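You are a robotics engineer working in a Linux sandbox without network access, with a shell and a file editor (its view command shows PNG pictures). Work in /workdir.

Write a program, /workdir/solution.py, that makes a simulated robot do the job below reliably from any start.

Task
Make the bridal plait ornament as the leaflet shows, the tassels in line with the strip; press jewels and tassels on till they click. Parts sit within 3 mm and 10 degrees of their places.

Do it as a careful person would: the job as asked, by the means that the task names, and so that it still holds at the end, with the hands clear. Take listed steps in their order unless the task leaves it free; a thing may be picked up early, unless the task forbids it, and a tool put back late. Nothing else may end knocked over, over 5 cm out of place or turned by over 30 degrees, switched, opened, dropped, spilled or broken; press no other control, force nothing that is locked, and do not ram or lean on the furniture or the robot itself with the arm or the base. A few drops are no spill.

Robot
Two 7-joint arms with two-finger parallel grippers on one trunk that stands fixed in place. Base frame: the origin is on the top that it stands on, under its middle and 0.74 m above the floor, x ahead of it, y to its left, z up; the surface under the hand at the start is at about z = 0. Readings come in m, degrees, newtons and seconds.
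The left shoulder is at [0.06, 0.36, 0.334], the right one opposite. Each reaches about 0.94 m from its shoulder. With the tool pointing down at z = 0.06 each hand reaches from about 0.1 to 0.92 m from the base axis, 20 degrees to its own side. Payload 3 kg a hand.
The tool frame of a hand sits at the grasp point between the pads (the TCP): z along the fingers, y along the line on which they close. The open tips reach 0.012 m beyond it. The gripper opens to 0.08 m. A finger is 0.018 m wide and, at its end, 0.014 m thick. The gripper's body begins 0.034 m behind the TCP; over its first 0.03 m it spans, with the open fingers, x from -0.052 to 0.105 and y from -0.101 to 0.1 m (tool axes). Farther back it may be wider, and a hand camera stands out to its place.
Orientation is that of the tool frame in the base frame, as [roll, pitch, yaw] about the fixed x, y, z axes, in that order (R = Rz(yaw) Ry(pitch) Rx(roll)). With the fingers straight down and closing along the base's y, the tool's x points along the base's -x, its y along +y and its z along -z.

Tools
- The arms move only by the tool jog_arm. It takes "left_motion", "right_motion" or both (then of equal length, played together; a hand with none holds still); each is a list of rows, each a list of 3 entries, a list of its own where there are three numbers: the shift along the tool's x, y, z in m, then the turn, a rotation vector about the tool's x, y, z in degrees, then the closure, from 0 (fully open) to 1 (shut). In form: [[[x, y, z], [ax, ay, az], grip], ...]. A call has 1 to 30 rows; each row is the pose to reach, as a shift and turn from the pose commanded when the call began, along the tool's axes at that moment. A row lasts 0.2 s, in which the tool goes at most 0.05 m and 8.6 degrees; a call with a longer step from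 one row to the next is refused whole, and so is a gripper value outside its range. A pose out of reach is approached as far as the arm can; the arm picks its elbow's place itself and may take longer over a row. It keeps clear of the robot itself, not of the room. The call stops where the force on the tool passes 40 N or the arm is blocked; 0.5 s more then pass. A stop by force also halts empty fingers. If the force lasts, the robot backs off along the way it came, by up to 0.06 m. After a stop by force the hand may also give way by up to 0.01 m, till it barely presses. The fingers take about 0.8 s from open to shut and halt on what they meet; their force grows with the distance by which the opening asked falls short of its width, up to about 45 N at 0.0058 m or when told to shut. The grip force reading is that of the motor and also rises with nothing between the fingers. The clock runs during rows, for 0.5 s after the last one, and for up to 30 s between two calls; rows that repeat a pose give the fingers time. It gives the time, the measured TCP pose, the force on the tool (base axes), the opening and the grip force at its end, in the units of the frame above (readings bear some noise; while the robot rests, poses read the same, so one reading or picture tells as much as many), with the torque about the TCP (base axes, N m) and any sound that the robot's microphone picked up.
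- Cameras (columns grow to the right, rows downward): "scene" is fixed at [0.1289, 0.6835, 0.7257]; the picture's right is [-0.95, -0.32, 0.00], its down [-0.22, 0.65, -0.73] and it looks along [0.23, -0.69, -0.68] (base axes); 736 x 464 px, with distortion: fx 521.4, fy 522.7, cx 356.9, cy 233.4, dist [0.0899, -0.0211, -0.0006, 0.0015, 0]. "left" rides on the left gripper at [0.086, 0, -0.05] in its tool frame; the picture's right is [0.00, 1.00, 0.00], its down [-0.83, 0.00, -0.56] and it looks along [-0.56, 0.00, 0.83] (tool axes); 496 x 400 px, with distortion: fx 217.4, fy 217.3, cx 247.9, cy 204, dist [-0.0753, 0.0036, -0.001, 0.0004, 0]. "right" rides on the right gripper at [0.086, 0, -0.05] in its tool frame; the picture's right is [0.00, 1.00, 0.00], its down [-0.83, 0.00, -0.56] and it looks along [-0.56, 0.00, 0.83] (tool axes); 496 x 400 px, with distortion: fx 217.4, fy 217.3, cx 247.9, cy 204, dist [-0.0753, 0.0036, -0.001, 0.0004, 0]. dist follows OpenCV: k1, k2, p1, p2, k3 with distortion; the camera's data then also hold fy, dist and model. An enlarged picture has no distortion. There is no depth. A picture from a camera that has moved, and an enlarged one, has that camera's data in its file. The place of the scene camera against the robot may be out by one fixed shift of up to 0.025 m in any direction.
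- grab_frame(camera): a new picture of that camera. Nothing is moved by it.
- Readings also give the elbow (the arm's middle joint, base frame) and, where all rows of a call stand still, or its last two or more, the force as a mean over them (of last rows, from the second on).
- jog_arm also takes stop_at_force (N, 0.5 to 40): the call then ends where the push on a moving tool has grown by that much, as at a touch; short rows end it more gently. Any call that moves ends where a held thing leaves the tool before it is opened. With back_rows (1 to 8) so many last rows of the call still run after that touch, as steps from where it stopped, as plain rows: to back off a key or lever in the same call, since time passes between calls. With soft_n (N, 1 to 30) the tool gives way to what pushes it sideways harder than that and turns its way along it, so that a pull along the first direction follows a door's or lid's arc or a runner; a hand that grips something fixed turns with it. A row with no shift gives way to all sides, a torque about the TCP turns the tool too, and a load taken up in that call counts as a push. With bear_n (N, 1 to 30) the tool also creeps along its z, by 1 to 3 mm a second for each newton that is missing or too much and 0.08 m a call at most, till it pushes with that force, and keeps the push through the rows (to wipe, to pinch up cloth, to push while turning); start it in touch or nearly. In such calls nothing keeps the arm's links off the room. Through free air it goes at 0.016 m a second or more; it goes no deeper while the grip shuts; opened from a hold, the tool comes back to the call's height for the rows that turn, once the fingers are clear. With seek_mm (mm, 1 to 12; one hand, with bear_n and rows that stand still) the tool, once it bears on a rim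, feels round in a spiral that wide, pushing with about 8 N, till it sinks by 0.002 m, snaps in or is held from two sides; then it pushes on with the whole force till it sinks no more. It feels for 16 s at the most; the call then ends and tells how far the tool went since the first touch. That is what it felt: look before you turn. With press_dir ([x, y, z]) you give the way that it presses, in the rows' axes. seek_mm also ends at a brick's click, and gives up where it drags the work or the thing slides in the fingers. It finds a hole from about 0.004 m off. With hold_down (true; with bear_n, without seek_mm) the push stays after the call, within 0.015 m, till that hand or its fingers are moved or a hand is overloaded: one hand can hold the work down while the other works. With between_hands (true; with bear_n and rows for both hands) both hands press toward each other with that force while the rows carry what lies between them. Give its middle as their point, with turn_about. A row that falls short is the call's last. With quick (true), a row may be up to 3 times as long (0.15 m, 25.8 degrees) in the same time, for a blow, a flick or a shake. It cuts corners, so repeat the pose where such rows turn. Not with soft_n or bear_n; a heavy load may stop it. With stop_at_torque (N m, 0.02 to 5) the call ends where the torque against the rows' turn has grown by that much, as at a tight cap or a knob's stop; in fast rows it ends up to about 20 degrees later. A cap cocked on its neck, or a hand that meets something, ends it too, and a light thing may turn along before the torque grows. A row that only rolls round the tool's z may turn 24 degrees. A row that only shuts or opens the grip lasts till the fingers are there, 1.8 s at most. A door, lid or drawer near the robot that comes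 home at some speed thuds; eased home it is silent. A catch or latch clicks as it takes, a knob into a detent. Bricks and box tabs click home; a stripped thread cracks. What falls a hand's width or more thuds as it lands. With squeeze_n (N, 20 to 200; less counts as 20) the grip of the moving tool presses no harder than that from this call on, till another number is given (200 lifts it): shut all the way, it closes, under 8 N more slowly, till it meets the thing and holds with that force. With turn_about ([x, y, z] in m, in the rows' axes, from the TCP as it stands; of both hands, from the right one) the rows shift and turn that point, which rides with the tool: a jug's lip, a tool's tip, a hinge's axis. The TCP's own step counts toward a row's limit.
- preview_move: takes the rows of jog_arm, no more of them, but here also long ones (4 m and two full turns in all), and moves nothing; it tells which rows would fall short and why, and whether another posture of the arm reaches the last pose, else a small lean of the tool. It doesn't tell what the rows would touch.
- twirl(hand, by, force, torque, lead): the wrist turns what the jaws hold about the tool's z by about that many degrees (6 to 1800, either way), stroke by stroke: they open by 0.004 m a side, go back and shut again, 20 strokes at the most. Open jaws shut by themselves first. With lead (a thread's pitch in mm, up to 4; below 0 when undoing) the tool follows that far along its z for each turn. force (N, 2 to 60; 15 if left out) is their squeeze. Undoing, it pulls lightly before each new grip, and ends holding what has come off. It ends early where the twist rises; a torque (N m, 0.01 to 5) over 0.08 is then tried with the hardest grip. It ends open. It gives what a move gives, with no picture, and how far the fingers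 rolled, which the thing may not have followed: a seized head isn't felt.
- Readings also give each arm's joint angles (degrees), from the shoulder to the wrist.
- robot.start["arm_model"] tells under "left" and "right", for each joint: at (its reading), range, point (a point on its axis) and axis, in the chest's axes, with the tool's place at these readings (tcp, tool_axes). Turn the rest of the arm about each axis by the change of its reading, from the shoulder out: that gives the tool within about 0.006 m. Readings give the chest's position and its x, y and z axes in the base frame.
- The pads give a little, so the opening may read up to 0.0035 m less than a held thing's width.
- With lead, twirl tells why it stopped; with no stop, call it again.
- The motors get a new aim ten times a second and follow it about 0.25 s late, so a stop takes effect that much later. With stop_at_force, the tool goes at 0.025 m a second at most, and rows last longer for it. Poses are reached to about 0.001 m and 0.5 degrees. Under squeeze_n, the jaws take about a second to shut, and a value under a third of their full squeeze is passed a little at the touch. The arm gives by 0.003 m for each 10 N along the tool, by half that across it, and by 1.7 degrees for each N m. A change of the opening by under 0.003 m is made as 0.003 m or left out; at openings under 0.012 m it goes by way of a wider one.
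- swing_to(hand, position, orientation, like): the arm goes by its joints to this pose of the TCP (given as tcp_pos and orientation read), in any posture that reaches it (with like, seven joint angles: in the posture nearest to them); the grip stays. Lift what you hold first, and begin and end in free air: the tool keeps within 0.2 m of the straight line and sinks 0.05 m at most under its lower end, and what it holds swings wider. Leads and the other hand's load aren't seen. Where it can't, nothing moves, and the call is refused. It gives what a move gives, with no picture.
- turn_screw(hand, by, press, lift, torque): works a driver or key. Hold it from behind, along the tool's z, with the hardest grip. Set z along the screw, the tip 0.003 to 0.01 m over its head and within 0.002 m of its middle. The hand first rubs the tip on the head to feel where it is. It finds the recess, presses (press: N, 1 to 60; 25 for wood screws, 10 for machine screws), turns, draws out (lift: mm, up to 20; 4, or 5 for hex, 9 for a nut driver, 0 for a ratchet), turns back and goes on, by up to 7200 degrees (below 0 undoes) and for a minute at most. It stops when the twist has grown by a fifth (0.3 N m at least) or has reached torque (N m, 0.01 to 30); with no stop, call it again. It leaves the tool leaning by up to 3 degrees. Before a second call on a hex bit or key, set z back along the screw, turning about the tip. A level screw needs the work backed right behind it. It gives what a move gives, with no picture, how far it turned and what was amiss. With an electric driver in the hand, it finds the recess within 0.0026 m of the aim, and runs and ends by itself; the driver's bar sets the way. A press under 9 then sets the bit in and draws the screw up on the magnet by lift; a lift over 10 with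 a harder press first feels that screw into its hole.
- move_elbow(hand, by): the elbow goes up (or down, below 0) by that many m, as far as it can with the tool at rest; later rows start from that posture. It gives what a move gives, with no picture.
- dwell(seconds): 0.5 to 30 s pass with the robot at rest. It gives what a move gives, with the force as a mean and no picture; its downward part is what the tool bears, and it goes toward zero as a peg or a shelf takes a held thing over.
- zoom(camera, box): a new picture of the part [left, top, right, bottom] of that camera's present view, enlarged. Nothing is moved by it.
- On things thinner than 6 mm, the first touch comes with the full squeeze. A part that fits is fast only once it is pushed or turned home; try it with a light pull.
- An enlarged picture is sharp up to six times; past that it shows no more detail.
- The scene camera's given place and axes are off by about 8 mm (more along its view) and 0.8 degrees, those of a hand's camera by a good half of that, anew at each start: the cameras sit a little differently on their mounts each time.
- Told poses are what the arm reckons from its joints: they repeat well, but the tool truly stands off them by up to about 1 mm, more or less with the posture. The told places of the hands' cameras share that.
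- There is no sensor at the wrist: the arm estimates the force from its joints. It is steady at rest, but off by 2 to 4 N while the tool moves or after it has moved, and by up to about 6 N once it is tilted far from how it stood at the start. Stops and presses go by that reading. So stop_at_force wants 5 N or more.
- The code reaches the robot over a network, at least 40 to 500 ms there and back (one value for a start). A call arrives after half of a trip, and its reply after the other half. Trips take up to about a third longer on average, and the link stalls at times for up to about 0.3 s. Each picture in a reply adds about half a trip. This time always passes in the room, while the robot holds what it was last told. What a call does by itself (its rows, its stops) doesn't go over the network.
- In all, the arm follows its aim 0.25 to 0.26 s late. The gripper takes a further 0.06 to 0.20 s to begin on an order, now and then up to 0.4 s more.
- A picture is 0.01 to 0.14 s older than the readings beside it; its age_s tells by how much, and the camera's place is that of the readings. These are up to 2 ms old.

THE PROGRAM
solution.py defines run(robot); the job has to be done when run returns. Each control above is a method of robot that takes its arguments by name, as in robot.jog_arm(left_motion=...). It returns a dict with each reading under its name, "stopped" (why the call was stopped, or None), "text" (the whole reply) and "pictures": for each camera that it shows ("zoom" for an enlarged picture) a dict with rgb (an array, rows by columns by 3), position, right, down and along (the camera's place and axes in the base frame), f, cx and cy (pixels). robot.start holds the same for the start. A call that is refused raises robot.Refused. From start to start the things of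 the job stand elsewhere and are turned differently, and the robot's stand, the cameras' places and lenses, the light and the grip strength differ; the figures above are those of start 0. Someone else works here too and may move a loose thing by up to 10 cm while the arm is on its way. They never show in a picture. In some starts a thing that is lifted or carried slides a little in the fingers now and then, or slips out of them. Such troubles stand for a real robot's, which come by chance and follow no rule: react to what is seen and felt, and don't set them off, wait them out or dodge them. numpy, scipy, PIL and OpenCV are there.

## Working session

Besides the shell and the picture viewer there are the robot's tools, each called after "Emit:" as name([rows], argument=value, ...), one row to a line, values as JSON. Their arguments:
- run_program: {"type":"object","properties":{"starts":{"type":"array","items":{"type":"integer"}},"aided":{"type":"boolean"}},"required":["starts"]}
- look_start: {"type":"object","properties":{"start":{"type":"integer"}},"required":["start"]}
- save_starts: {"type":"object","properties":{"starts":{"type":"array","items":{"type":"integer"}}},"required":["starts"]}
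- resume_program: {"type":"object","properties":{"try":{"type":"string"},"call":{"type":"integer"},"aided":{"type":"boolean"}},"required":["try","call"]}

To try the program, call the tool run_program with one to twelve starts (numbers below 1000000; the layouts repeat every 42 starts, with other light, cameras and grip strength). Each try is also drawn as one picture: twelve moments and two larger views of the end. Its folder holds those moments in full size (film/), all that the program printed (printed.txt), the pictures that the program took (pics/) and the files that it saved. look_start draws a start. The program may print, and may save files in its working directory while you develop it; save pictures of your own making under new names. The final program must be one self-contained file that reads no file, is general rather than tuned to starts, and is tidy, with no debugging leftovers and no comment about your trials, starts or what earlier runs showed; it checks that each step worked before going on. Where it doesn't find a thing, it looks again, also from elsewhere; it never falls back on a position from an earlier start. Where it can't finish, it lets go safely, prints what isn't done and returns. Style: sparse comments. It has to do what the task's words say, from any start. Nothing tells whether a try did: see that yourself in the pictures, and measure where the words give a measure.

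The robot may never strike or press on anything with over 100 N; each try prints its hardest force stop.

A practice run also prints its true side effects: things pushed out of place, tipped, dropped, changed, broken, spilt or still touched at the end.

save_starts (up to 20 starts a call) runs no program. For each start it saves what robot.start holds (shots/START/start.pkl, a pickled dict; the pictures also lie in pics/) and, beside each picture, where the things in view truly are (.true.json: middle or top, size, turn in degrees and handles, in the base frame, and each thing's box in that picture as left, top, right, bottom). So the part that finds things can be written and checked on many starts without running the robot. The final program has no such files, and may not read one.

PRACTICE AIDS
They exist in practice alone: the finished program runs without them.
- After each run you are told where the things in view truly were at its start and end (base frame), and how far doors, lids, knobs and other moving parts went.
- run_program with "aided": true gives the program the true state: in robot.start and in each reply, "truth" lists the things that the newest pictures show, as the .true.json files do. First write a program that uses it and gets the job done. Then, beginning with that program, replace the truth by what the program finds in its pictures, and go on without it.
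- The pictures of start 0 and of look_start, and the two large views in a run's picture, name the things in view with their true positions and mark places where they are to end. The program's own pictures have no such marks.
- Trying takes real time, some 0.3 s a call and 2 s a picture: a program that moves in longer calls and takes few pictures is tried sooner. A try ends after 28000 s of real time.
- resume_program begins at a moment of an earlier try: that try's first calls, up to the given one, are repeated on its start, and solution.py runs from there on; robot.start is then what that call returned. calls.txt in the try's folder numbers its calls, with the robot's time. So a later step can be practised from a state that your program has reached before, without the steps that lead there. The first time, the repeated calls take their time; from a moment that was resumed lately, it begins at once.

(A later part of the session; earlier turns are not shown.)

```bash
cd /workdir && cat src/e_job.py
```

```text
# ---------------------------------------------------------------- the job

TILES = [(u, v, u + 156, v + 140) for u in (40, 170, 300) for v in (0, 138)]
VIEWPOINTS = [(0.38, 0.2), (0.46, 0.16), (0.36, 0.12), (0.44, 0.27)]
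CALIBRATION_POSES = [(60, 0, 0.03, 0.09), (0, 25, 0.06, 0.1), (-30, 0, 0, 0.06), (-100, 0, 0.06, 0.07),
                     (-170, 0, 0.02, 0.09), (-170, 20, 0.03, 0.06)]
FIRM_SQUEEZE, GENTLE_SQUEEZE = 7, 3.6
ATTEMPTS, MISHAPS = 20, 4


def varied(options, pose_of):
    """The options, less those whose tool axes are much like those of an earlier one."""
    earlier = []
    for option in options:
        if all(np.abs(pose_of(option)[1] - axes).max() > min(0.04 * len(earlier), 0.3) for axes in earlier):
            earlier.append(pose_of(option)[1])
            yield option


class Job:
    def __init__(self, robot):
        self.arms = [Arm(robot, "left"), Arm(robot, "right")]
        self.room = Room(self.arms)
        self.arm = self.part = self.plan = self.held = self.obstacle = self.doubt = None
        self.viewpoints, self.mishaps = itertools.cycle(VIEWPOINTS), 0

    # -- moving

    def way(self, pose, *then):
        """Way points to the pose that keep clear of the room and that the arm can follow, or None."""
        arm, room = self.arm, self.room
        points = hand_points(max(arm.opening, arm.width))
        if self.held:
            points = np.vstack([points, self.part.kind.shape.points @ self.held[1].T + self.held[0]])
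        for z in (TRAVEL_Z, 0.13):
            start, end = [(at_height(place, max(place[2], z)), axes) for place, axes in (arm.aim, pose)]
            out, back = [(room.berth(place), axes) for place, axes in (start, end)]
            upright = [(arm.home(z)[0], tool_axes(heading_of(axes))) for _, axes in (start, end)]
            for way in ([start, end], [start, out, back, end], [start, out, *upright, back, end]):
                crossing = arm.route(way, 0.02)[len(arm.route([start], 0.02)):]
                if all(room.rise(points, *p) < 0 for p in crossing) and arm.reaches([*way, pose, *then]):
                    return [*way, pose]
        return None

    def follow(self, way):
        if not way:
            raise Setback("no free way")
        self.arm.move(*way, step=0.025 if self.held else 0.04)
        self.arm.raise_elbow()

    def go(self, pose):
        self.follow(self.way(pose))

    def use(self, arm):
        """Bring this arm out and the other one out of the way."""
        if self.arm is arm:
            return
        if self.arm:
            self.go(self.arm.home(0.2))
            self.arm.park()
        self.arm = arm
        if arm:
            arm.swing(*arm.home(0.34))
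            arm.move(arm.home(0.14))

    # -- looking

    def overlook(self):
        self.use(None)
        (x, y), views = next(self.viewpoints), []
        for arm in self.arms:
            arm.park()
        for arm in self.arms:
            arm.swing(np.array([x, y * arm.side, 0.34]), tool_axes(180, 20))
            views.append([arm.zoom(box) for box in TILES])
            arm.park()
        return views

    def take_stock(self, views):
        room, overviews = self.room, [Overview(tiles) for tiles in views]
        room.map_surroundings(overviews)
        parts = [part for arm, overview in zip(self.arms, overviews) for part in overview.parts(room.fitted)
                 if part.middle[1] * arm.side > -0.04 and room.credible(part)]
        room.loose = distinct(parts)
        room.refresh()

    def prepare(self):
        """Find the strip, calibrate both hand cameras on its studs and list the parts."""
        room, views = self.room, self.overlook()
        overviews = [Overview(tiles) for tiles in views]
        strips = [strip for overview in overviews for strip in overview.strips()]
        if not strips:
            raise Setback("the strip is not in sight")
        room.origin, room.heading = strips[-1]
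        room.map_surroundings(overviews)
        room.refresh()
        for arm, tiles in zip(self.arms, views):
            self.use(arm)
            self.calibrate()
            for view in tiles:
                view.remount(arm.mount)
        self.take_stock(views)

    def calibrate(self):
        arm, room, sights = self.arm, self.room, []
        studs = [entry[0] for entry in PATTERN]
        mid = min(range(1, 5), key=lambda i: abs(apart(room.on_strip(studs[i], 0), arm.shoulder) - 0.52))
        for roll, tilt, ahead, below in CALIBRATION_POSES:
            target = room.on_strip(studs[mid], 0, SHOULDER_Z)
            outward = bearing(target - arm.shoulder)
            axes = tool_axes(180 + outward + arm.side * roll, tilt)
            ways = (self.way((target - axes @ [ahead, 0, below] + extra * level(outward), axes))
                    for extra in (0, 0.04, 0.08))
            if way := next(filter(None, ways), None):
                self.follow(way)
                nearest = sorted(studs, key=lambda along: apart(room.on_strip(along, 0), arm.camera().hit(
                    arm.camera().centre, SHOULDER_Z)))
                sights += [(along, *sight) for along in nearest[:3] for sight in self.sight_stud(along)]
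        if len(sights) < 8:
            raise Setback("too few studs in sight")

        def errors(x):
            out = [x[:3] / 25, x[3:6] / 2.5]
            for along, view, pixel in sights:
                view.remount(np.append(x[:3] * MM, x[3:6]))
                stud = at_height(room.origin[:2] + x[6:8] * MM, SHOULDER_Z) + along * MM * level(room.heading + x[8])
                out.append((view.project(stud) - pixel) / (view.scale(stud) * MM))
            return np.concatenate(out)

        result = least_squares(errors, np.zeros(9), loss="soft_l1", f_scale=0.3)
        if np.percentile(np.abs(result.fun[6:]), 75) > 0.6:
            raise Setback("the studs do not match")
        arm.mount = np.append(result.x[:3] * MM, result.x[3:6])
        room.origin, room.heading = room.origin + at_height(result.x[6:8], 0) * MM, room.heading + result.x[8]

    def sight_stud(self, along):
        stud = self.room.on_strip(along, 0, SHOULDER_Z)
        view = self.arm.look(stud, 0.032)
        coarse, fine = appraise(view, stud_evidence, stud, 2, 8)
        score, place, _ = STUD.fit([fine], *STUD.find(coarse, stud, np.eye(3), 0.02)[1:], ANY[:2])
        pixel = view.project(place)
        if score > 20 and min(*pixel, *(view.rgb.shape[1::-1] - pixel)) > 50:
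            yield view, pixel

    def vantage(self, part, wish):
        """Go to where the part can be seen from two sides, near the tool axes wished for; give the second pose."""
        arm, options = self.arm, []
        for heading, tilt in itertools.product(heading_of(wish[1]) + np.arange(0, 360, 15), (0, 15, -15, 30, 42, 52, 58)):
            axes = tool_axes(heading, tilt)
            other = np.abs(axes - wish[1]).max()
            for back, z in ((0, 0.062), (0.03, 0.075), (0.06, 0.1)):
                near = at_height(wish[0] - back * level(heading), part.middle[2] + z)
                far = at_height(part.middle - (back + 0.06) * level(heading), near[2] + 0.015)
                cost = max(arm.strain(near, axes), arm.strain(far, axes)) + other + (other > 0.01) + 60 * back
                options.append((cost, (far, axes), (near, axes)))
        hand = hand_points(FULL_OPENING)
        clear = (poses for cost, *poses in sorted(options, key=first)
                 if cost < np.inf and all(self.room.rise(hand, *pose) < 0 for pose in poses))
        for far, near in itertools.islice(varied(clear, first), 12):
            if way := self.way(far, near):
                self.follow(way)
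                return near
        part.trouble[arm.name] += 4
        raise Setback("no view of the " + part.kind.name)

    def glance(self, part):
        radius = part.kind.shape.radius
        view = self.arm.look(part.middle, radius + 0.016)
        return (view, *appraise(view, part.kind.evidence, part.middle, 0.25 / radius ** 0.5, 0.7 / radius ** 0.5))

    def inspect(self, part, wish):
        self.arm.opening = FULL_OPENING
        near = self.vantage(part, wish)
        glances = [self.glance(part)]
        self.arm.move(near)
        glances.append(self.glance(part))
        self.locate(part, glances, part.kind.rests)
        return glances

    def locate(self, part, glances, rests=()):
        """Fit the part's pose to the pictures, trying the ways it may rest besides the one believed."""
        shape, (views, coarse, fine) = part.kind.shape, zip(*glances)
        guesses = [shape.find(coarse[0], part.middle - axes @ shape.middle, axes, 0.012)
                   for axes in (part.axes, *rests)]
        guesses = guesses[:2] + best_of(guesses[2:], 5)
        guesses += best_of([shape.triangulate(coarse, *guess[1:], 0.02) for guess in guesses], 3)
        fits = best_of([shape.fit(coarse, *guess[1:], ANY, 1, 0.25) for guess in guesses], 2)
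        if part.kind.snaps:
            _, place, axes = fits[0]
            over = axes @ turn([180, 0, 0])
            fits.append((0, place + (axes - over) @ shape.middle, over))
        _, place, axes = best_of([shape.fit(fine, *fit[1:]) for fit in fits])[0]
        least, level_lean, slack = (0.5, 6, 5.5) if part.kind.snaps else (0.35, 11, 3)
        if min(shape.likeness(view, place, axes) for view in fine) < least:
            raise Lost(f"the {part.kind.name} is not where it was")
        if lean(axes) < level_lean:
            ground = self.room.ground[cells(place + axes @ shape.middle + lathe([(0, 7)]))].max()
            place = at_height(place, ground) if abs(place[2] - ground) < slack * MM else place
            _, place, axes = shape.fit(fine, place, turn(bearing(axes[:, 0]) * UP), ANY[[0, 1, 5]])
        part.place, part.axes, part.score = place, axes, 1.0
        if part.kind is JEWEL:
            gems = [(view.seen, shape.overlay(view, place, axes) == TINT) for view in views]
            red, green = (sum(getattr(seen, c)[gem].sum() for seen, gem in gems) for c in ("red", "green"))
            if lean(axes) < 50:
                part.colour = "red" if red > green else "green"

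    def look_around(self, point):
        """List anew the loose parts near the point."""
        arm, room = self.arm, self.room
        arm.opening = FULL_OPENING
        home, axes = arm.home(0.2)
        ways = (self.way((at_height(point + share * (home - point), 0.2) - 0.04 * axes[:, 0], axes))
                for share in (0, 0.3, 0.6, 1))
        self.follow(next(filter(None, ways), None))
        overview = Overview([arm.zoom((u, v, u + 150, v + 125)) for u in (100, 246) for v in (0, 122)])
        seen = [part for part in overview.parts(room.fitted)
                if apart(part.middle, point) < 0.13 and room.credible(part)]
        room.loose += distinct(seen, room.loose)
        room.refresh()

    # -- taking and placing

    def decide(self, part, seat):
        """Look at the part closely and go over it; give a plan for the arm in use, or None if the part is seated."""
        plan = next(Planner(self.room, part, seat).plans(), None)
        easiest = min(self.arms, key=lambda arm: abs(apart(part.middle, arm.shoulder) - 0.57) + part.trouble[arm.name])
        self.use(plan.arm if plan else easiest)
        glances = self.inspect(part, plan.pick if plan else (part.middle, self.arm.axes))
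        for _ in range(4):
            if self.seated(part, seat):
                return None
            for plan in itertools.islice(varied(Planner(self.room, part, seat).plans(), lambda plan: plan.pick), 16):
                hover, lifted = [(at_height(plan.pick[0], z), plan.pick[1]) for z in (part.middle[2] + 0.062, 0.085)]
                if plan.arm is not self.arm or (way := self.way(hover, plan.pick, lifted)):
                    break
            else:
                break
            if plan.arm is not self.arm:
                self.use(plan.arm)
                glances = self.inspect(part, plan.pick)
                continue
            if np.abs(self.arm.axes - hover[1]).max() < 0.2 and apart(self.arm.place, hover[0]) < 0.02:
                return plan
            self.follow(way)
            before = part.middle
            glances.append(self.glance(part))
            self.locate(part, glances)
            if np.linalg.norm(part.middle - before) < 0.7 * MM:
                return plan
        part.trouble[self.arm.name] += 4
        raise Hemmed(f"no way to take the {part.kind.name}")

    def seated(self, part, seat):
        return (seat.takes(part) and not part.kind.snaps and lean(part.axes) < 6
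                and np.linalg.norm(part.place - self.room.on_strip(*seat.stud, seat.z)) < 3 * MM)

    def take(self, part, plan):
        arm, handle, (place, axes) = self.arm, plan.handle, plan.pick
        part.balks.append(axes)
        arm.opening = handle.opening
        arm.move((at_height(place, arm.aim[0][2]), axes), (place + 0.026 * UP, axes), step=0.008)
        arm.feel(place[2], step=0.005)
        if arm.place[2] > place[2] + 2.5 * MM:
            raise Obstructed("the fingers met something")
        arm.grip((handle.width - (FIRM_SQUEEZE if part.kind.snaps else GENTLE_SQUEEZE)) * MM)
        if part.kind is LARGE:
            arm.grip(arm.opening, 4)
            arm.grip(arm.opening, 4)
        offset, held = relative(part.pose, arm.pose)
        centre = offset + held @ handle.centre * MM
        closing = held[1].copy()
        closing[list(handle.across)] = 0
        held = Rotation.align_vectors([[0, 1, 0]], [held @ closing])[0].as_matrix() @ held
        self.plan, self.held = plan, (centre * [1, 0, 1] - held @ handle.centre * MM, held)
        if not self.holding():
            self.release()
            raise Setback(f"the grip on the {part.kind.name} failed")
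        arm.lift()
        part.balks.clear()

    def holding(self):
        """Whether the part is between the fingers. The large wreath is too soft to be felt, so it is looked for."""
        arm, shape = self.arm, self.part.kind.shape
        if self.part.kind is not LARGE:
            return arm.opening + 1.8 * MM < arm.width < (self.plan.handle.width + 3) * MM
        place, axes = carried(self.held, arm.pose)
        view = arm.look(place + axes @ shape.middle, shape.radius)
        stems = colours(view.rgb, view.scale(place) * MM).stem
        return stems[shape.overlay(view, place, axes) == TINT].mean() > 0.15

    def release(self):
        arm, opening = self.arm, self.plan.handle.opening
        attempt(arm.ease)
        self.part.place, self.part.axes = carried(self.held, arm.pose)
        self.held = None
        self.room.refresh()
        for rows in (1, 3, 6):
            if attempt(arm.grip, opening, rows) and arm.width > opening - 4 * MM:
                break
        arm.lift(TRAVEL_Z + 0.01)

    def set_down(self, seat):
        arm, part = self.arm, self.part
        part.place, part.axes = carried(self.held, arm.aim)
        planner, touched = Planner(self.room, part, seat), False
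        while plan := planner.setting_down(self.plan._replace(pick=arm.aim)):
            place, axes = carried(self.held, plan.drop)
            part.visits.append(place + axes @ part.kind.shape.middle)
            if way := self.way((plan.drop[0] + 0.024 * UP, plan.drop[1]), plan.drop):
                self.follow(way)
                arm.feel(plan.drop[0][2])
                if touched or arm.place[2] < plan.drop[0][2] + 6 * MM:
                    return self.release()
                touched = True
                arm.lift()
            planner.spots = [entry for entry in planner.spots if apart(entry[1], part.visits[-1]) > 0.02 + 0.04 * touched]
        raise Setback("no free place")

    def find_pin(self, seat):
        pin = self.room.on_strip(*seat.stud, seat.pin_z)
        coarse, fine = appraise(self.arm.look(pin, 0.022), stud_evidence, pin, 3, 10)
        shape = PIN if seat.kind.snaps else STUD
        for reach in (0.004, 0.012):
            score, place, _ = shape.fit([fine], *shape.find(coarse, pin, np.eye(3), reach)[1:], ANY[:2])
            if score > 12:
                self.room.origin = self.room.origin + place - pin
                return
        raise Mishap("the stud is not in sight")

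    def fit_on(self, seat):
        arm, room, axes = self.arm, self.room, self.plan.drop[1]
        self.go(beside(room.on_strip(*seat.stud), axes))
        self.find_pin(seat)
        home = room.on_strip(*seat.stud, seat.z) - axes @ self.held[0]
        tip = home[2] + seat.pin_z + PIN_LENGTH - seat.z
        arm.move((at_height(home, TRAVEL_Z), axes), (at_height(home, tip + 5 * MM), axes), step=0.02)
        if seat.kind.snaps:
            self.press_home(home, tip)
            room.loose.remove(self.part)
            seat.part = self.part
        else:
            with contextlib.suppress(Slipped):
                arm.feel(max(self.plan.drop[0][2], home[2] + MM))
        self.release()

    def press_home(self, home, tip):
        """Press till it clicks. A part that has slid along the pads stops on the pin's tip and is tried to each side."""
        arm, axes = self.arm, self.arm.aim[1]
        arm.clicked = False
        for shift in (0, 2.5, -2.5, 5, -5):
            if shift:
                aside = home + shift * MM * level(heading_of(axes))
                arm.move(*[(at_height(place, tip + 5 * MM), axes) for place in (arm.aim[0], aside)], step=0.005)
            for force in (12, 21, 27, 32, 32):
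                if self.part.kind is TASSEL:
                    self.straighten()
                attempt(arm.feel, home[2] - 0.015, force, 0.018 / force)
                if arm.clicked:
                    return
                if arm.place[2] > tip - 1.5 * MM:
                    break
            else:
                break
        raise Obstructed("no click")

    def straighten(self):
        """Bring the held tassel in line with the strip. It can swivel between the pads, but not once it has clicked."""
        arm, socket = self.arm, carried(self.held, self.arm.pose)[0]
        view, = appraise(arm.look(arm.place, 0.03), trinket_evidence, socket, 4)
        for finger in fingers(arm.width):
            outline = cv2.convexHull(np.int32(view.project(finger @ arm.axes.T + arm.place)))
            view.evidence *= cv2.fillConvexPoly(np.ones(view.index.shape, np.uint8), outline, 0)[..., None]
        askew = max(range(-15, 16), key=lambda a: TASSEL.shape.score([view], socket, turn((self.room.heading + a) * UP)))
        if abs(askew) > 8:
            raise Setback("the tassel has shifted in the fingers")
        if abs(askew) > 2:
            attempt(arm.move, carried((arm.aim[0] - socket, arm.aim[1]), (socket, turn(-askew * UP))))

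    # -- the order of work

    def choose(self, seat):
        stud = self.room.on_strip(*seat.stud)
        parts = [part for part in self.room.loose if part.kind is seat.kind and part.colour in (seat.colour, None)]
        return min(parts, default=None, key=lambda part: apart(part.middle, stud) + (part.colour != seat.colour)
                   + 15 * max(0.75 - part.score, 0) + sum(part.trouble.values()) / 8 - (part is self.part))

    def advance(self, seat):
        """One step toward filling the seat: find its part, turn or move it, fit it or see that it is seated."""
        if not self.held:
            if self.doubt is not None:
                attempt(self.look_around, self.doubt)
            part = self.obstacle or next(iter(self.room.in_the_way(seat)), None) or self.choose(seat)
            self.part, self.obstacle, self.doubt = part, None, None
            if not part:
                return self.take_stock(self.overlook())
            plan = self.decide(part, seat)
            if not plan:
                self.room.loose.remove(part)
                seat.part = part
                return
            self.take(part, plan)
        if not self.holding():
            raise Slipped(f"the {self.part.kind.name} is not in the hand")
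        if self.plan.fits:
            self.fit_on(seat)
        else:
            self.set_down(seat)

    def recover(self, setback, seat):
        room, part = self.room, self.part
        if isinstance(setback, (Obstructed, Mishap)) and self.arm:
            self.doubt = self.arm.place
        if self.held and self.holding():
            self.plan = self.plan._replace(fits=self.plan.fits and isinstance(setback, Slipped))
        elif self.held or isinstance(setback, Lost):
            self.doubt = self.arm.place if self.held else part.middle
            room.phantoms += [part] * (part.score < 0.8)
            room.loose.remove(part)
            self.held = None
        elif isinstance(setback, Hemmed) and self.choose(seat) is part:
            others = [other for other in room.loose if other is not part and apart(other.middle, part.middle) < 0.14]
            self.obstacle = min(others, default=None, key=lambda other: apart(other.middle, part.middle)
                                + sum(other.trouble.values()) + len(other.visits))
        if self.arm:
            self.arm.lift()

    def fill(self, seat):
        for _ in range(ATTEMPTS):
            try:
                self.advance(seat)
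            except Setback as setback:
                self.mishaps += isinstance(setback, Mishap)
                if self.mishaps >= MISHAPS:
                    break
                attempt(self.recover, setback, seat)
            if seat.part:
                self.mishaps = 0
                break
        self.let_go()

    def let_go(self):
        """Lower what is still in the hand till it rests on something, and open."""
        if self.held:
            attempt(self.arm.feel, 0.0)
            attempt(self.release)

    def run(self):
        if any(attempt(self.prepare) for _ in VIEWPOINTS):
            for seat in self.room.seats:
                if self.mishaps < MISHAPS and (not seat.below or seat.below.part):
                    self.fill(seat)
        attempt(self.use, None)
        missing = [seat.name for seat in self.room.seats if not seat.part]
        print("Not done: " + ", ".join(missing) if missing else "The ornament is complete.")


def attempt(step, *arguments):
    try:
        step(*arguments)
    except Setback:
        return False
    return True


def run(robot):
    Job(robot).run()
```

```bash
cd /workdir && cat src/b_vision.py && cat src/bb_overview.py
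```

```text
# ---------------------------------------------------------------- colours

BODY, WHITE, BLACK, HOLE, FLAT, TINT = range(1, 7)


def ramp(value, low, high):
    return np.float32(np.clip((value - low) / (high - low), 0, 1))


def morph(image, operation, size):
    return cv2.morphologyEx(image, operation, np.ones((int(size) | 1,) * 2, np.uint8))


def colours(rgb, zoom):
    """Maps, from 0 to 1, of the colours that tell the parts from the wood and the board; `zoom` is in px/mm."""
    r, g, b = np.moveaxis(np.log(cv2.GaussianBlur(np.float32(rgb), (0, 0), 0.8) + 4), 2, 0)
    warm, yellow, light = r - g, g - b, np.maximum.reduce([r, g, b])
    shade = np.percentile(light, 55) - light
    woody = (warm > 0.12) & (warm < 0.55) & (yellow > 0.22) & (yellow < 0.7) & (shade < 0.8)
    tone = [np.median(warm[woody]), np.median(yellow[woody])] if woody.mean() > 0.08 else [0.32, 0.45]
    pale = ramp(np.hypot(warm - 0.15 * tone[0], yellow - 0.1 * tone[1]) / np.hypot(*tone), 0.65, 0.45)
    slope = sum(np.hypot(*np.gradient(cv2.GaussianBlur(layer, (0, 0), 0.2 * zoom))) for layer in (g, warm))
    clipped = ramp(r, 5.45, 5.55) * ramp(warm, 0.15, 0.35)
    seen = SimpleNamespace(
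        pale=pale,
        white=pale * ramp(shade, 0.9, 0.6),
        black=ramp(shade, 0.7, 1.0) * ramp(np.hypot(warm, yellow), 0.6, 0.4),
        blue=ramp(-yellow, 0.1, 0.25) * ramp(-warm, 0.2, 0.4),
        red=ramp(warm + 0.15 * clipped - np.maximum(yellow, 0), 0.45, 0.7),
        orange=ramp(warm + 0.3 * clipped, 0.48, 0.66) * ramp(yellow, 0.7, 1.0),
        green=ramp(-warm, 0.35, 0.6) * ramp(yellow, 0.1, 0.3),
        stem=ramp(-warm, 0.15, 0.4) * ramp(r - b, -0.1, 0.2),
        bud=ramp(warm, -0.45, -0.2),
        gold=ramp(yellow - tone[1], 0.18, 0.36),
        brass=ramp(2 * warm + yellow, -0.8, 0.4) * ramp(yellow, 0.3, 0.6),
        pit=ramp(morph(r, cv2.MORPH_BLACKHAT, 8 * zoom), 0.15, 0.5),
        rough=ramp(cv2.GaussianBlur(slope * zoom, (0, 0), 0.5 * zoom), 0.08, 0.3))
    olive = (1 - seen.blue) * (1 - pale) * ramp(tone[0] * np.clip(yellow / tone[1], 0, 1) - warm, 0.15, 0.3)
    seen.pink, seen.metal = seen.red, np.maximum(seen.gold, olive)
    seen.pearl = morph(seen.white, cv2.MORPH_TOPHAT, 7 * zoom)
    seen.body = morph(np.maximum.reduce([seen.black, seen.pearl, seen.red, seen.metal]), cv2.MORPH_CLOSE, zoom)
    seen.strip = seen.green * morph(morph(seen.green, cv2.MORPH_ERODE, 10 * zoom), cv2.MORPH_DILATE, 16 * zoom)
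    return seen


def trinket_evidence(seen):
    body, gem = seen.body * (1 - seen.strip), np.maximum(seen.red, seen.green - seen.strip)
    return {BODY: 2 * body - 1 - 0.8 * np.maximum.reduce([seen.pearl, seen.black, gem]),
            WHITE: body + 2 * seen.pearl - 1.5, BLACK: 0.7 * body + 1.3 * seen.black - 1, TINT: body + 2 * gem - 1.5,
            HOLE: 2 * (body + seen.rough - 1), FLAT: 2 * (body - seen.rough)}


def wreath_evidence(seen):
    bud, hole = np.maximum.reduce([seen.pale, seen.orange, seen.pink]), seen.pit * seen.bud
    return {BODY: 2 * bud + seen.stem - 1, TINT: seen.stem + 0.5 * bud,
            WHITE: 2 * seen.white - hole - 0.5, HOLE: 2 * hole + 0.5 * seen.bud - 0.5}


def stud_evidence(seen):
    return {BODY: 2 * seen.brass - 0.9, TINT: -0.5 * seen.brass}


def appraise(view, evidence, point, *zooms):
    """Copies of the view, at these px/mm, that carry a map of evidence for each label."""
    full = view.scale(point) * MM
    view.seen = colours(view.rgb, full)
    maps = evidence(view.seen)
    for zoom in zooms:
        small, factor = copy.copy(view), min(1, zoom / full)
        layers = [cv2.resize(maps.get(label, 0 * maps[BODY]), None, fx=factor, fy=factor,
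                             interpolation=cv2.INTER_AREA) for label in range(TINT + 1)]
        small.evidence = np.dstack(layers)
        small.index = np.arange(layers[0].size, dtype=np.int32).reshape(layers[0].shape) * len(layers)
        small.f, small.centre = view.f * factor, (view.centre + 0.5) * factor - 0.5
        small.pixel_area = unit(point - view.place) @ view.axes[:, 2] / (full * factor) ** 2
        yield small


# ---------------------------------------------------------------- fitting shapes to pictures

ANY = np.eye(6)


def climb(gain, size, step, finest):
    """Pattern search from zero for the top of `gain`."""
    x, best = np.zeros(size), gain(np.zeros(size))
    for _ in range(60):
        origin = x
        for direction in np.eye(size) * step:
            for trial in (x + direction, x - direction):
                if (value := gain(trial)) > best:
                    x, best = trial, value
                    break
        stride = x - origin
        while stride.any() and (value := gain(x + stride)) > best:
            x, best = x + stride, value
        if not stride.any():
            step /= 2
            if step < finest:
                break
    return x, best


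class Shape:
    """Labelled convex pieces, drawn from far to near. A piece may name the point that it is ranked by."""

    def __init__(self, *pieces):
        self.labels, self.pieces = [piece[0] for piece in pieces], [piece[1] for piece in pieces]
        self.points = np.vstack(self.pieces)
        self.ends = np.cumsum([0] + [len(piece) for piece in self.pieces])
        self.ranks = np.array([piece[2] if len(piece) > 2 else piece[1].mean(0) for piece in pieces])
        self.middle = (self.points.min(0) + self.points.max(0)) / 2
        self.radius = np.linalg.norm(self.points - self.middle, axis=1).max()

    def draw(self, view, place, axes):
        """Label picture of the shape and the pixel of its top left corner."""
        pixels = np.clip(view.project(self.points @ axes.T + place), -600, 1200)
        corner = np.floor(pixels.min(0)).astype(int)
        fixed = np.rint((pixels - corner) * 16).astype(np.int32)
        canvas = np.zeros(fixed.max(0)[::-1] // 16 + 2, np.uint8)
        for i in np.argsort(self.ranks @ ((view.place - place) @ axes), kind="stable"):
            cv2.fillConvexPoly(canvas, cv2.convexHull(fixed[self.ends[i]:self.ends[i + 1]]), self.labels[i], shift=4)
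        return canvas, corner

    def overlay(self, view, place, axes):
        canvas, (u, v) = self.draw(view, place, axes)
        return cv2.warpAffine(canvas, np.float32([[1, 0, u], [0, 1, v]]), view.rgb.shape[1::-1],
                              flags=cv2.INTER_NEAREST)

    def score(self, views, place, axes):
        """Area (mm2, mean of the views) where the pictures agree with the shape, less that where they don't."""
        total = 0.0
        for view in views:
            canvas, (u, v) = self.draw(view, place, axes)
            canvas = canvas[max(-v, 0):, max(-u, 0):]
            index = view.index[max(v, 0):, max(u, 0):][:canvas.shape[0], :canvas.shape[1]]
            total += view.pixel_area * view.evidence.take(index + canvas[:index.shape[0], :index.shape[1]]).sum()
        return total / len(views)

    def likeness(self, view, place, axes):
        return self.score([view], place, axes) / (np.count_nonzero(self.draw(view, place, axes)[0]) * view.pixel_area)

    def find(self, view, place, axes, reach):
        """Best score and pose among the level shifts of up to `reach`."""
        canvas, corner = self.draw(view, place, axes)
        pad = int(reach * view.scale(place)) + 1
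        shift = np.float32(np.column_stack([np.eye(2), pad - corner]))
        size = (canvas.shape[1] + 2 * pad, canvas.shape[0] + 2 * pad)
        scores = sum(cv2.matchTemplate(cv2.warpAffine(view.evidence[..., label], shift, size),
                                       np.float32(canvas == label), cv2.TM_CCORR) for label in set(self.labels))
        _, best, _, pixel = cv2.minMaxLoc(scores)
        return best * view.pixel_area, view.hit(view.project(place) + pixel - pad, place[2]), axes

    def triangulate(self, views, place, axes, reach):
        """Score and pose where the lines of sight to the best match in each view meet."""
        middles = [self.find(view, place, axes, reach)[1] + axes @ self.middle for view in views]
        across = [np.eye(3) - 0.999 * np.outer(*[unit(middle - view.place)] * 2) for view, middle in zip(views, middles)]
        place = np.linalg.solve(sum(across), sum(map(np.dot, across, middles))) - axes @ self.middle
        return self.score(views, place, axes), place, axes

    def fit(self, views, place, axes, freedom=ANY, step=0.5, finest=0.03):
        """Best score and pose nearby. The rows of `freedom` are the shifts and turns that are allowed."""
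        def pose(x):
            turned = turn(5 * x[3:]) @ axes
            return place + x[:3] * MM + (axes - turned) @ self.middle, turned

        def image(p, a):
            return np.ravel([view.project(self.points @ a.T + p) / (view.scale(place) * MM) for view in views])

        motion = np.array([image(*pose(x)) for x in freedom]) - image(place, axes)
        sizes, modes = np.linalg.eigh(2 * motion @ motion.T / motion.shape[1])
        basis = (modes / np.sqrt(sizes + 0.04)).T[::-1] @ freedom
        x, score = climb(lambda x: self.score(views, *pose(x @ basis)), len(basis), step, finest)
        return score, *pose(x @ basis)


def best_of(fits, count=1):
    return sorted(fits, key=first, reverse=True)[:count]


# ---------------------------------------------------------------- the kit

def lathe(profile, sides=20, axis=2):
    """Points of a convex turned piece; the profile lists (position on the axis, radius) in mm."""
    points = [at_height(r * level(a), z) for z, r in profile for a in np.arange(sides) * 360 / sides]
    return np.roll(points, axis + 1, axis=1) * MM


def ball(radius):
    return lathe([(radius * np.sin(a), radius * np.cos(a)) for a in np.radians([-75, -38, 0, 38, 75])], 10)


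class Handle(NamedTuple):
    """A way to take a part: the jaws close across the part's axes that `across` lists. Lengths in mm."""
    centre: tuple
    across: tuple
    width: float
    depth: float = 7
    ridge: tuple = (0, 0, 0)
    fits: bool = False
    aside: float = 0

    @property
    def opening(self):
        return min(self.width + 2 * abs(self.aside) + 9, 80) * MM

    def rakes(self):
        """The same grasp begun off centre, so that one finger of the open jaws draws the part in."""
        return [self._replace(fits=False, aside=side * (75 - self.width) / 2) for side in (1, -1)]


class Kind(NamedTuple):
    """A sort of part. Its origin is the mouth of its hole, z is up once fitted, x runs along a tassel."""
    name: str
    shape: Shape
    evidence: object
    rests: list
    handles: list
    settles: float
    snaps: bool = True


def wreath(diameter):
    r = diameter / 2
    shape = Shape((BODY, lathe([(0.5, r - 3.2), (5.5, r - 0.2), (10.3, r - 4.2)], 24), -UP),
                  (TINT, lathe([(8.3, r - 9.6)]), -UP / 2),
                  (WHITE, lathe([(9.7, 6.7), (11.6, 6.7)])), (HOLE, lathe([(11.6, 3.5)]), UP))
    rests = [np.eye(3)] + [turn(25 * level(a)) for a in range(0, 360, 60)]
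    rim = Handle((0, 0, 3), (2,), diameter - 1, 6, (0, 0, 2), True)
    return Kind("wreath", shape, wreath_evidence, rests, [rim], settles=60, snaps=False)


JEWEL = Kind(
    "jewel",
    Shape((BODY, lathe([(0, 10), (11.4, 10)]), -UP / 2), (HOLE, lathe([(0, 3.3)]), -UP),
          (TINT, lathe([(11.4, 5), (14, 4.5), (14.4, 2)])),
          *[(WHITE, ball(1.9) + centre) for centre in lathe([(12.1, 7.9)], 12)]),
    trinket_evidence,
    [np.eye(3), turn([180, 0, 0])] + [turn(lean * level(a)) for lean in (45, 90, 135) for a in range(0, 360, 30)],
    [Handle((0, 0, 5.7), (2,), 20, ridge=(0, 0, 5.5), fits=True), Handle((0, 0, 7.2), (0, 1), 14.5)],
    settles=40)

TASSEL = Kind(
    "tassel",
    Shape((BODY, lathe([(0, 6.2), (0.7, 6.9), (18, 6.9), (21.2, 3.7)])),
          (HOLE, lathe([(0, 3.3)])), (FLAT, lathe([(21.2, 3)])),
          *[(label, lathe(profile, 16, 0) + 10 * MM * UP) for label, profile in [
              (BODY, [(6, 1.7), (18, 1.7)]), (BODY, [(14.6, 1.7), (16.1, 3.7), (17.6, 1.7)]),
              (BODY, [(17.9, 2), (20.4, 5), (25.9, 8.6), (35.1, 10)]), (BLACK, [(35.1, 9.6), (59, 9.7), (62, 6.8)])]]),
    trinket_evidence,
    [turn(yaw * UP) @ turn([roll, 0, 0]) for yaw in range(0, 360, 15) for roll in (0, 60, 120)],
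    [Handle((0, 0, 9), (0, 2), 13.5, ridge=(0, 0, 8), fits=True), Handle((42, 0, 10), (0,), 20),
     Handle((27.5, 0, 10), (1, 2), 68.5)],
    settles=24)

SMALL, MEDIUM, LARGE = wreath(39), wreath(48), wreath(57)

# The leaflet's pattern, from the tassel end: the stud's place along the strip (mm), wreath, its colour, jewel.
PATTERN = [(116.2, SMALL, "orange", "green"), (70.1, SMALL, "white", "red"),
           (19.4, MEDIUM, "pink", "green"), (-35.6, MEDIUM, "white", "red"),
           (-95.3, LARGE, "orange", "green"), (-159.3, LARGE, "white", "red")]
TASSEL_STUDS = [(188, 0), (158, 26), (158, -26)]
STRIP_LENGTH = 385
BOARD_Z, STRIP_Z, COLLAR_Z, PEG_Z, SHOULDER_Z, PIN_LENGTH = 0.012, 0.019, 0.02, 0.022, 0.0302, 0.0084

PIN_PIECE = (BODY, lathe([(0, 2.2), (5, 2.2), (8.4, 1.2)]))
PIN = Shape((BODY, lathe([(-0.5, 3), (0, 3)])), PIN_PIECE)
STUD = Shape((TINT, lathe([(-10.3, 11), (4, 9)]), -UP), (BODY, lathe([(-10.3, 3), (0, 3)])), PIN_PIECE)


# ---------------------------------------------------------------- the table seen from above

GRID_CORNER, GRID = np.array([-0.1, -0.8]), (800, 1500)


def cells(points):
    """Row and column on the table's millimetre grid."""
    index = np.clip(np.rint((points[..., :2] - GRID_CORNER) / MM).astype(np.int32), 0, np.int32(GRID) - 1)
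    return index[..., 0], index[..., 1]


def spot(cell, z=0.0):
    return at_height(GRID_CORNER + np.array(cell) * MM, z)


def fill(grid, points, value):
    return cv2.fillConvexPoly(grid, cv2.convexHull(np.column_stack(cells(points)[::-1])), float(value))


def ring_mean(image, inner, outer):
    r = np.hypot(*np.mgrid[-int(outer):int(outer) + 1, -int(outer):int(outer) + 1])
    kernel = np.float32((r >= inner) & (r <= outer))
    return cv2.filter2D(image, -1, kernel / kernel.sum())


def peaks(score, floor, spacing):
    while (top := cv2.minMaxLoc(score))[1] > floor:
        yield top[1], top[3][::-1]
        cv2.circle(score, top[3], spacing, 0, -1)


def blobs(mask, least):
    """Connected areas of at least so many cells, the largest first."""
    _, labels, stats, _ = cv2.connectedComponentsWithStats(np.uint8(mask))
    return [labels == i + 1 for i in np.argsort(-stats[1:, 4]) if stats[i + 1, 4] >= least]


class Part:
    def __init__(self, kind, colour, middle, axes, score):
        self.kind, self.colour, self.score = kind, colour, score
        self.place, self.axes = middle - axes @ kind.shape.middle, axes
        self.trouble, self.visits, self.balks = {"left": 0, "right": 0}, [], []

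    @property
    def pose(self):
        return self.place, self.axes

    @property
    def middle(self):
        return self.place + self.axes @ self.kind.shape.middle

    @property
    def pieces(self):
        return [piece @ self.axes.T + self.place for piece in self.kind.shape.pieces]


class Overview:
    """Pictures from one place, laid out on the table's grid as colour maps."""

    def __init__(self, views):
        self.eye = views[0].place
        names = "pale white black blue red pink orange green stem gold metal pearl body".split()
        maps = {name: np.zeros(GRID, np.float32) for name in names}
        for view in views:
            corners = np.float32([[0, 0], [1, 0], [1, 1], [0, 1]]) * np.float32(view.rgb.shape[1::-1])
            ground = np.array([view.hit(corner, BOARD_Z) for corner in corners])
            warp = cv2.getPerspectiveTransform(corners, np.float32((ground[:, :2] - GRID_CORNER)[:, ::-1] / MM))
            seen = vars(colours(view.rgb, view.scale(ground.mean(0)) * MM))
            for name in names:
                cv2.warpPerspective(np.float32(seen[name]), warp, GRID[::-1], maps[name],
                                    borderMode=cv2.BORDER_TRANSPARENT)
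        self.seen = SimpleNamespace(**maps)

    def at(self, cell, z):
        """The point at height z that shows in this cell."""
        return self.eye + (spot(cell, BOARD_Z) - self.eye) * (self.eye[2] - z) / (self.eye[2] - BOARD_Z)

    def lying_at(self, cell):
        """The middle of a small part that shows in this cell, on the board or on the table."""
        around = self.seen.blue[cells(spot(cell) + lathe([(0, 20)]))]
        return self.at(cell, 0.009 + BOARD_Z * (around.mean() > 0.45))

    def shown(self, points):
        return self.eye + (points - self.eye) * (self.eye[2] - BOARD_Z) / (self.eye[2] - points[..., 2:])

    def strips(self):
        """Middle and heading of the long green area on the board; its broad end is the tail."""
        for blob in blobs(morph(self.seen.green, cv2.MORPH_CLOSE, 5) > 0.5, 8000):
            points = np.argwhere(blob)
            mean = points.mean(0)
            axis = np.linalg.eigh(np.cov(points.T))[1][:, 1]
            low, high = np.percentile((points - mean) @ axis, [0.1, 99.9])
            if abs(high - low - STRIP_LENGTH) < 30:
                yield at_height(self.at(mean + axis * (low + high) / 2, STRIP_Z), 0), bearing(axis * (low + high))

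    def wreaths(self):
        seen = self.seen
        hub = morph(ring_mean(seen.white, 3, 6), cv2.MORPH_DILATE, 9)
        for _, kind, colour, _ in PATTERN:
            r, buds = kind.shape.radius / MM, getattr(seen, colour)
            score = np.minimum(ring_mean(buds, r - 7, r - 1) - ring_mean(buds, r + 2, r + 5), 2 * hub)
            stems = ring_mean(seen.stem, r - 14, r - 10) - ring_mean(seen.stem, r - 8, r - 3)
            ceiling = 0.4 + 5 * stems + 0.3 * ring_mean(seen.blue, r + 2, r + 5)
            for top, cell in peaks(np.minimum(score + stems / 2, ceiling), 0.55, 40):
                yield Part(kind, colour, self.at(cell, PEG_Z + 6 * MM), np.eye(3), top)

    def tassels(self):
        seen = self.seen
        brush = ring_mean(seen.black, 0, 10) - ring_mean(seen.black, 21, 25)
        on_board = morph(seen.blue, cv2.MORPH_BLACKHAT, 25) * (1 - seen.black)
        metal = ring_mean(np.maximum(seen.metal, on_board) * (1 - seen.green), 0, 5)
        for top, cell in peaks(brush, 0.5, 18):
            def gilding(yaw):
                return metal[cells(spot(cell) - np.outer([0.02, 0.026, 0.045, 0.051], level(yaw)))].mean()
            yaw = max(range(0, 360, 4), key=gilding)
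            if (score := min(top, gilding(yaw) + 0.2)) > 0.5:
                yield Part(TASSEL, None, self.lying_at(cell) - 0.021 * level(yaw), turn(yaw * UP), score)

    def jewels(self, others):
        seen, free = self.seen, np.ones(GRID, np.float32)
        for part in others:
            for piece in part.pieces:
                fill(free, self.shown(piece), 0)
        solid = seen.body * (1 - seen.green) * (1 - seen.red) * morph(free, cv2.MORPH_ERODE, 5)
        gems = {colour: ring_mean(getattr(seen, colour) * (1 - seen.stem), 0, 5) for colour in ("red", "green")}
        crown = np.minimum(np.maximum(*gems.values()), 1.5 * ring_mean(seen.pearl, 6, 10))
        lump = ring_mean(solid, 0, 10) - ring_mean(solid, 14, 18) + 0.3 * crown
        lump = np.minimum(lump, 1.2 * ring_mean(seen.gold * solid, 0, 9) + 2 * crown)
        for top, cell in peaks(np.maximum(lump, crown), 0.5, 17):
            window = np.s_[cell[0] - 4:cell[0] + 5, cell[1] - 4:cell[1] + 5]
            colour = max(gems, key=lambda c: gems[c][window].sum()) if crown[window].max(initial=0) > 0.45 else None
            yield Part(JEWEL, colour, self.lying_at(cell), np.eye(3), top)

    def parts(self, fitted):
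        found = distinct([*self.wreaths(), *self.tassels()], fitted)
        return found + distinct(self.jewels(found + fitted), fitted)


def distinct(parts, known=()):
    """The parts, less the known ones and weaker sightings of the same thing."""
    kept = list(known)
    for part in sorted(parts, key=lambda part: -part.score):
        if all(other.kind.name != part.kind.name or apart(other.middle, part.middle) > 0.016 for other in kept):
            kept.append(part)
    return kept[len(known):]
```

```bash
cd /workdir && cat dev/trace.py && cat dev/exp6.py && cat dev/pl.py && cat dev/l.sh && cat dev/sum.py && cat dev/ed.py && ls runs | tail -20 && df -h /workdir | tail -1
```

```text
import builtins,time,pickle,traceback
_log=open('log.txt','w'); np.set_printoptions(suppress=True,precision=1,linewidth=200)
_T={'t':[],'time':0,'n':0,'pic':None,'t0':time.time()}; _D=open('trace.pkl','wb')
def log(*a): builtins.print(f"{_T['n']:3d} {_T['time']:4.0f}",*a,file=_log,flush=True)
class _Rb:
    def __init__(s,r): s.r=r; s.start=r.start; s.Refused=r.Refused
    def __getattr__(s,k):
        f=getattr(s.r,k)
        def g(**kw):
            _T['n']+=1
            try: d=f(**kw)
            except s.Refused as e: log('  REFUSED',k,str(e)[:150]); raise
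            _T['time']=d.get('time_s',_T['time'])
            if k=='zoom':
                t=d.get('truth',[]); _T['t']=t['things'] if isinstance(t,dict) else t
                p=dict(d['pictures']['zoom']); p['rgb']=cv2.imencode('.png',p['rgb'])[1]; _T['pic']=p
                st=[f.name for f in traceback.extract_stack() if f.name in ('overlook','calibrate','inspect','decide','holding','find_pin','look_around','check_seat')]
                J=_T['job']; P=J.part; a=[a for a in J.arms if a.name==kw['camera']][0]
                pickle.dump(dict(n=_T['n'],tag=st[-1] if st else '',pic=p,mount=a.mount,tool=(a.place,a.axes),truth=_T['t'],arm=a.name,part=P and (P.kind.name,P.kind.shape.radius,P.place,P.axes),strip=(J.room.origin,J.room.heading)),_D); _D.flush()
            if k=='preview_move' and 'fall short' in d['text']: log('    preview',d['text'][28:170].replace('\n',' '))
            if d.get('heard'): log('    heard',d['heard'])
            if d.get('stopped'): a=_T['job'].arm; log('    stop',d['stopped'].split(': ',1)[-1][:60],a and np.array(d[a.name+'_tcp_pos'])*1000,a and d[a.name+'_wrist_force'])
            return d
        return g
def _err(part,pose=None):
    mid=part.middle if pose is None else pose[0]+pose[1]@part.kind.shape.middle
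    T=[t for t in _T['t'] if part.kind.name in t['name']]
    if not T: return ''
    t=min(T,key=lambda t:np.linalg.norm(t['centre']-mid)); return f"| true-est {(t['centre']-mid)*1000} tilt {t['tilt']} yaw {t['yaw']}"
def _pose(p): return f"{p[0]*1000} h{heading_of(p[1])%360:.0f} t{np.degrees(np.arctan2(p[1][2,0],-p[1][2,2])):.0f}"
def _hold(h): return f"{h[0]*1000} pitch {np.degrees(np.arctan2(h[1][0,2],-h[1][2,2])):.1f} yaw {bearing(h[1][:,0]):.0f}"
def _wrap(name,before=None,after=None):
    f=getattr(Job,name)
    def g(s,*a,**k):
        if before and (m:=before(s,*a)): log(m)
        r=f(s,*a,**k)
        if after and (m:=after(s,r,*a)): log(m)
        return r
    setattr(Job,name,g)
_wrap('calibrate',None,lambda s,r:f"cal {s.arm.name} {s.arm.mount*[1e3,1e3,1e3,1,1,1]} {s.room.origin*1000} {s.room.heading:.2f}")
_stock=lambda s,r,*a:"stock "+' '.join(f"{p.kind.name[0]}{str(p.colour)[0]}({p.middle[0]*1000:.0f},{p.middle[1]*1000:.0f}){p.score:.2f}" for p in s.room.loose)
_wrap('take_stock',None,_stock); _wrap('look_around',None,_stock)
_wrap('fill',lambda s,seat:f"== {seat.name}  (real {time.time()-_T['t0']:.0f} cpu {time.process_time():.0f})")
_wrap('locate',None,lambda s,r,p,*a:f"  loc {s.arm.name[0]} {p.colour} {p.place*1000} lean {lean(p.axes):.0f} yaw {bearing(p.axes[:,0]):.0f} {_err(p)}")
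_wrap('take',lambda s,p,pl:f"  take {pl.cost:.1f} w{pl.handle.width} {_pose(pl.pick)} -> {'FIT' if pl.fits else 'RELAY'} {_pose(pl.drop)}",lambda s,r,*a:f"    width {s.arm.width*1000:.1f} held {_hold(s.held)} j{s.arm.joints.round()}")
_wrap('holding',None,lambda s,r:f"    holding {r} w{s.arm.width*1000:.1f}" if not r or s.part.kind is LARGE else None)
def _slide(s,*a):
    if not _T['t']: return
    s.arm.look(s.arm.place,0.03); p=carried(s.held,s.arm.pose); mid=p[0]+p[1]@s.part.kind.shape.middle
    t=min(_T['t'],key=lambda t:np.linalg.norm(t['centre']-mid)); return f"    slide(tool) {(t['centre']-mid)@s.arm.axes*1000} tilt {t['tilt']}/{lean(p[1]):.0f} yaw {t['yaw']}"
_wrap('press_home',_slide)
_wrap('straighten',None,lambda s,r:f"    straight h{heading_of(s.arm.axes)%360:.1f} {_err(s.part,carried(s.held,s.arm.pose))}")
_wrap('find_pin',None,lambda s,r,seat:f"    pin origin {s.room.origin[:2]*1000}")
_wrap('release',lambda s:f"    release {_pose((s.arm.place,s.arm.axes))} j{s.arm.joints.round()}")
_wrap('recover',lambda s,e,*a:f"  SETBACK {type(e).__name__} {str(e)[:110]} {_err(s.part) if s.part else ''}")
def _dump(s,e,seat):
    if _T.setdefault('dumps',0)<6 and not isinstance(e,(Lost,Slipped)):
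        _T['dumps']+=1; P=lambda p:(p.kind.name,p.kind.shape.radius,p.colour,p.place,p.axes,p.score,p is s.part)
        pickle.dump(dict(tall=np.float16(s.room.tall),strip=(s.room.origin,s.room.heading),loose=[P(p) for p in s.room.loose],seats=[x.part and P(x.part) for x in s.room.seats],seat=s.room.seats.index(seat),arm=s.arm and s.arm.name,aim=s.arm and s.arm.aim,held=s.held),open(f"dump{_T['n']}.pkl",'wb'))
_wrap('recover',_dump)
def run(robot):
    _T['job']=j=Job(_Rb(robot))
    try: j.run()
    except Exception: log(traceback.format_exc()); print('CRASH')
    log('END',f"real {time.time()-_T['t0']:.0f} cpu {time.process_time():.0f} MB {__import__('resource').getrusage(0).ru_maxrss//1000}",[s.name for s in j.room.seats if not s.part])

def run(robot):
    import re,pickle
    job=Job(robot); L,R=job.arms; R.park(); out=open('log.txt','w')
    base=R.shoulder
    for arm in (L,R):
        if arm is R: L.park()
        arm.swing(*arm.home(0.34))
        for az,tilt,dh in ((-5,52,37),(15,-30,-35),(-2,-30,34),(10,52,0),(10,42,40),(15,0,0)):
            if arm is R and tilt<=0: continue
            o=[]
            for z in (.015,.025,.035,.045,.055,.07,.085,.13):
                ax=tool_axes(180+az+dh if tilt>0 else az+dh,tilt)
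                pre=arm.route([(at_height(base+.22*level(az),z),ax)],0.2,50)
                rs=np.linspace(.22,.08,15)
                t=robot.preview_move(**arm.rows(pre+[(at_height(base+r*level(az),z),ax) for r in rs]))['text']
                m=re.search(r'row (\d+): (.*?); short by ([\d.]+) m',t)
                i=int(m.group(1))-1-len(pre)
                o.append(round((rs[i]+float(m.group(3)))*1000) if i>=0 and 'body' in m[2] else m[2][-9:])
            print(arm.name,az,tilt,dh,*o,file=out,flush=True)
exec(open('/workdir/dev/lib.py').read())
KINDS=(JEWEL,TASSEL,SMALL,MEDIUM,LARGE)
def mkpart(p):
    k=min((k for k in KINDS if k.name==p[0]),key=lambda k:abs(k.shape.radius-p[1])); return Part(k,p[2],p[3]+p[4]@k.shape.middle,p[4],p[5])
def ps(p): return f"{(p[0]*1000).round()} h{heading_of(p[1])%360:.0f} t{np.degrees(np.arctan2(p[1][2,0],-p[1][2,2])):.0f}"
def load(f):
    d=pickle.load(open(f,'rb')); J=Job(SimpleNamespace(start=pickle.load(open('/workdir/shots/0/start.pkl','rb')))); R=J.room
    R.tall=np.float32(d['tall']); R.origin,R.heading=d['strip']; R.loose=[mkpart(p) for p in d['loose']]
    for s,p in zip(R.seats,d['seats']): s.part=p and mkpart(p)
    J.part=next((q for q,p in zip(R.loose,d['loose']) if p[6]),None); J.held=d['held']
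    for a in J.arms:
        a.parked=a.name!=d['arm']; a.reaches=lambda *a:True
        if not a.parked: a.aim=d['aim']; J.arm=a
    R.refresh(); return J,R.seats[d['seat']]
def show(J,part,seat,n=6):
    t0=time.time(); print(part.kind.name,part.middle*1000,f"lean {lean(part.axes):.0f} axis {bearing(part.axes[:,2]):.0f}")
    for p in itertools.islice(varied(Planner(J.room,part,seat).plans(),lambda p:p.pick),n):
        print(f"  {p.cost:.1f} {p.arm.name} w{p.handle.width} {((part.place+part.axes@p.handle.centre*MM-p.pick[0])@p.pick[1]*1000).round()} {ps(p.pick)} -> {p.fits} {ps(p.drop)} {time.time()-t0:.1f}s")
if sys.argv[0].endswith('pl.py'):
    for r in sys.argv[1:]:
        J,seat=load(sorted(glob.glob(f'/workdir/runs/{r}*.pkl'))[0]); show(J,J.part,seat)
#!/bin/bash
# l.sh run start from to
awk -v a=$3 -v b=$4 '$1>=a && $1<=b' /workdir/runs/$1_start$2/log.txt | sed 's/the force on the tool changed by as much as was asked; the c//; s/true-est//' | tr -s ' ' | awk '/preview/{if(++p>2)next} !/preview/{p=0} {print}' | cut -c1-190
import sys,glob,re
# condensed log: only seats with something unusual
for f in sorted(glob.glob(f'/workdir/runs/{sys.argv[1]}*/log.txt')):
    L=['','']+open(f).read().split('\n'); print('#####',f.split('/')[3],L[-2][:200])
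    blocks=[[]]
    for l in L:
        if ' == ' in l: blocks.append([])
        blocks[-1].append(l)
    for b in blocks:
        out=[]
        for l in b:
            n=l.split()[0] if l.split() else ''
            if 'SETBACK' in l: out.append(f"{n}:{l.split('SETBACK ')[1].split(' |')[0][:70]}")
            elif 'RELAY' in l: m=re.search(r'w(\S+) .*?h(\d+) t(\S+) ->.*h(\d+) t(\S+)',l); out.append(f"{n}:relay(w{m[1]} t{m[3]}>{m[5]})")
            elif 'slide(tool)' in l:
                v=[float(x) for x in l.split('[')[1].split(']')[0].split()]; t=re.search(r'tilt (\d+)/(\d+)',l)
                if max(map(abs,v))>1.6 or abs(int(t[1])-int(t[2]))>3: out.append(f"{n}:slide{v}t{t[1]}")
            elif ' loc ' in l and 'true-est' in l:
                v=[float(x) for x in l.split('true-est [')[1].split(']')[0].split()]; a=int(re.search(r'lean (\d+)',l)[1]); t=int(re.search(r'tilt (\d+)',l)[1])
                if max(map(abs,v))>1.7 or abs(a-t)>8: out.append(f"{n}:LOC{v} {a}/{t}")
            elif 'REFUSED' in l or 'Error' in l or ('heard' in l and 'snap' not in l): out.append(l.strip()[:110])
        st=sum(' stop the force' in l for l in b); tk=sum('FIT' in l for l in b); pv=sum('preview' in l for l in b)
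        if st>2: out.append(f'stops={st}')
        if tk>1: out.append(f'fits={tk}')
        if pv>3: out.append(f'previews={pv}')
        if out: print(' ',re.sub(r' +\(real.*| on stud','',b[0].split('== ')[-1])[:22],'|','; '.join(out)[:int(sys.argv[2]) if sys.argv[2:] else 600])
def ed(p,*pairs):
    p='/workdir/src/'+p if '/' not in p else p; s=open(p).read()
    for a,b in zip(pairs[::2],pairs[1::2]):
        assert s.count(a)==1,(s.count(a),a)
        s=s.replace(a,b)
    open(p,'w').write(s)
030_start12
030_start13
030_start17
030_start2
030_start22
030_start27
030_start30
030_start40
030_start52
030_start58
030_start65
031_start12
032_start13
032_start17
032_start27
032_start40
032_start58
032_start65
033_start65
034_start58
/dev/vda        252G  4.9G   77G   7% /
```

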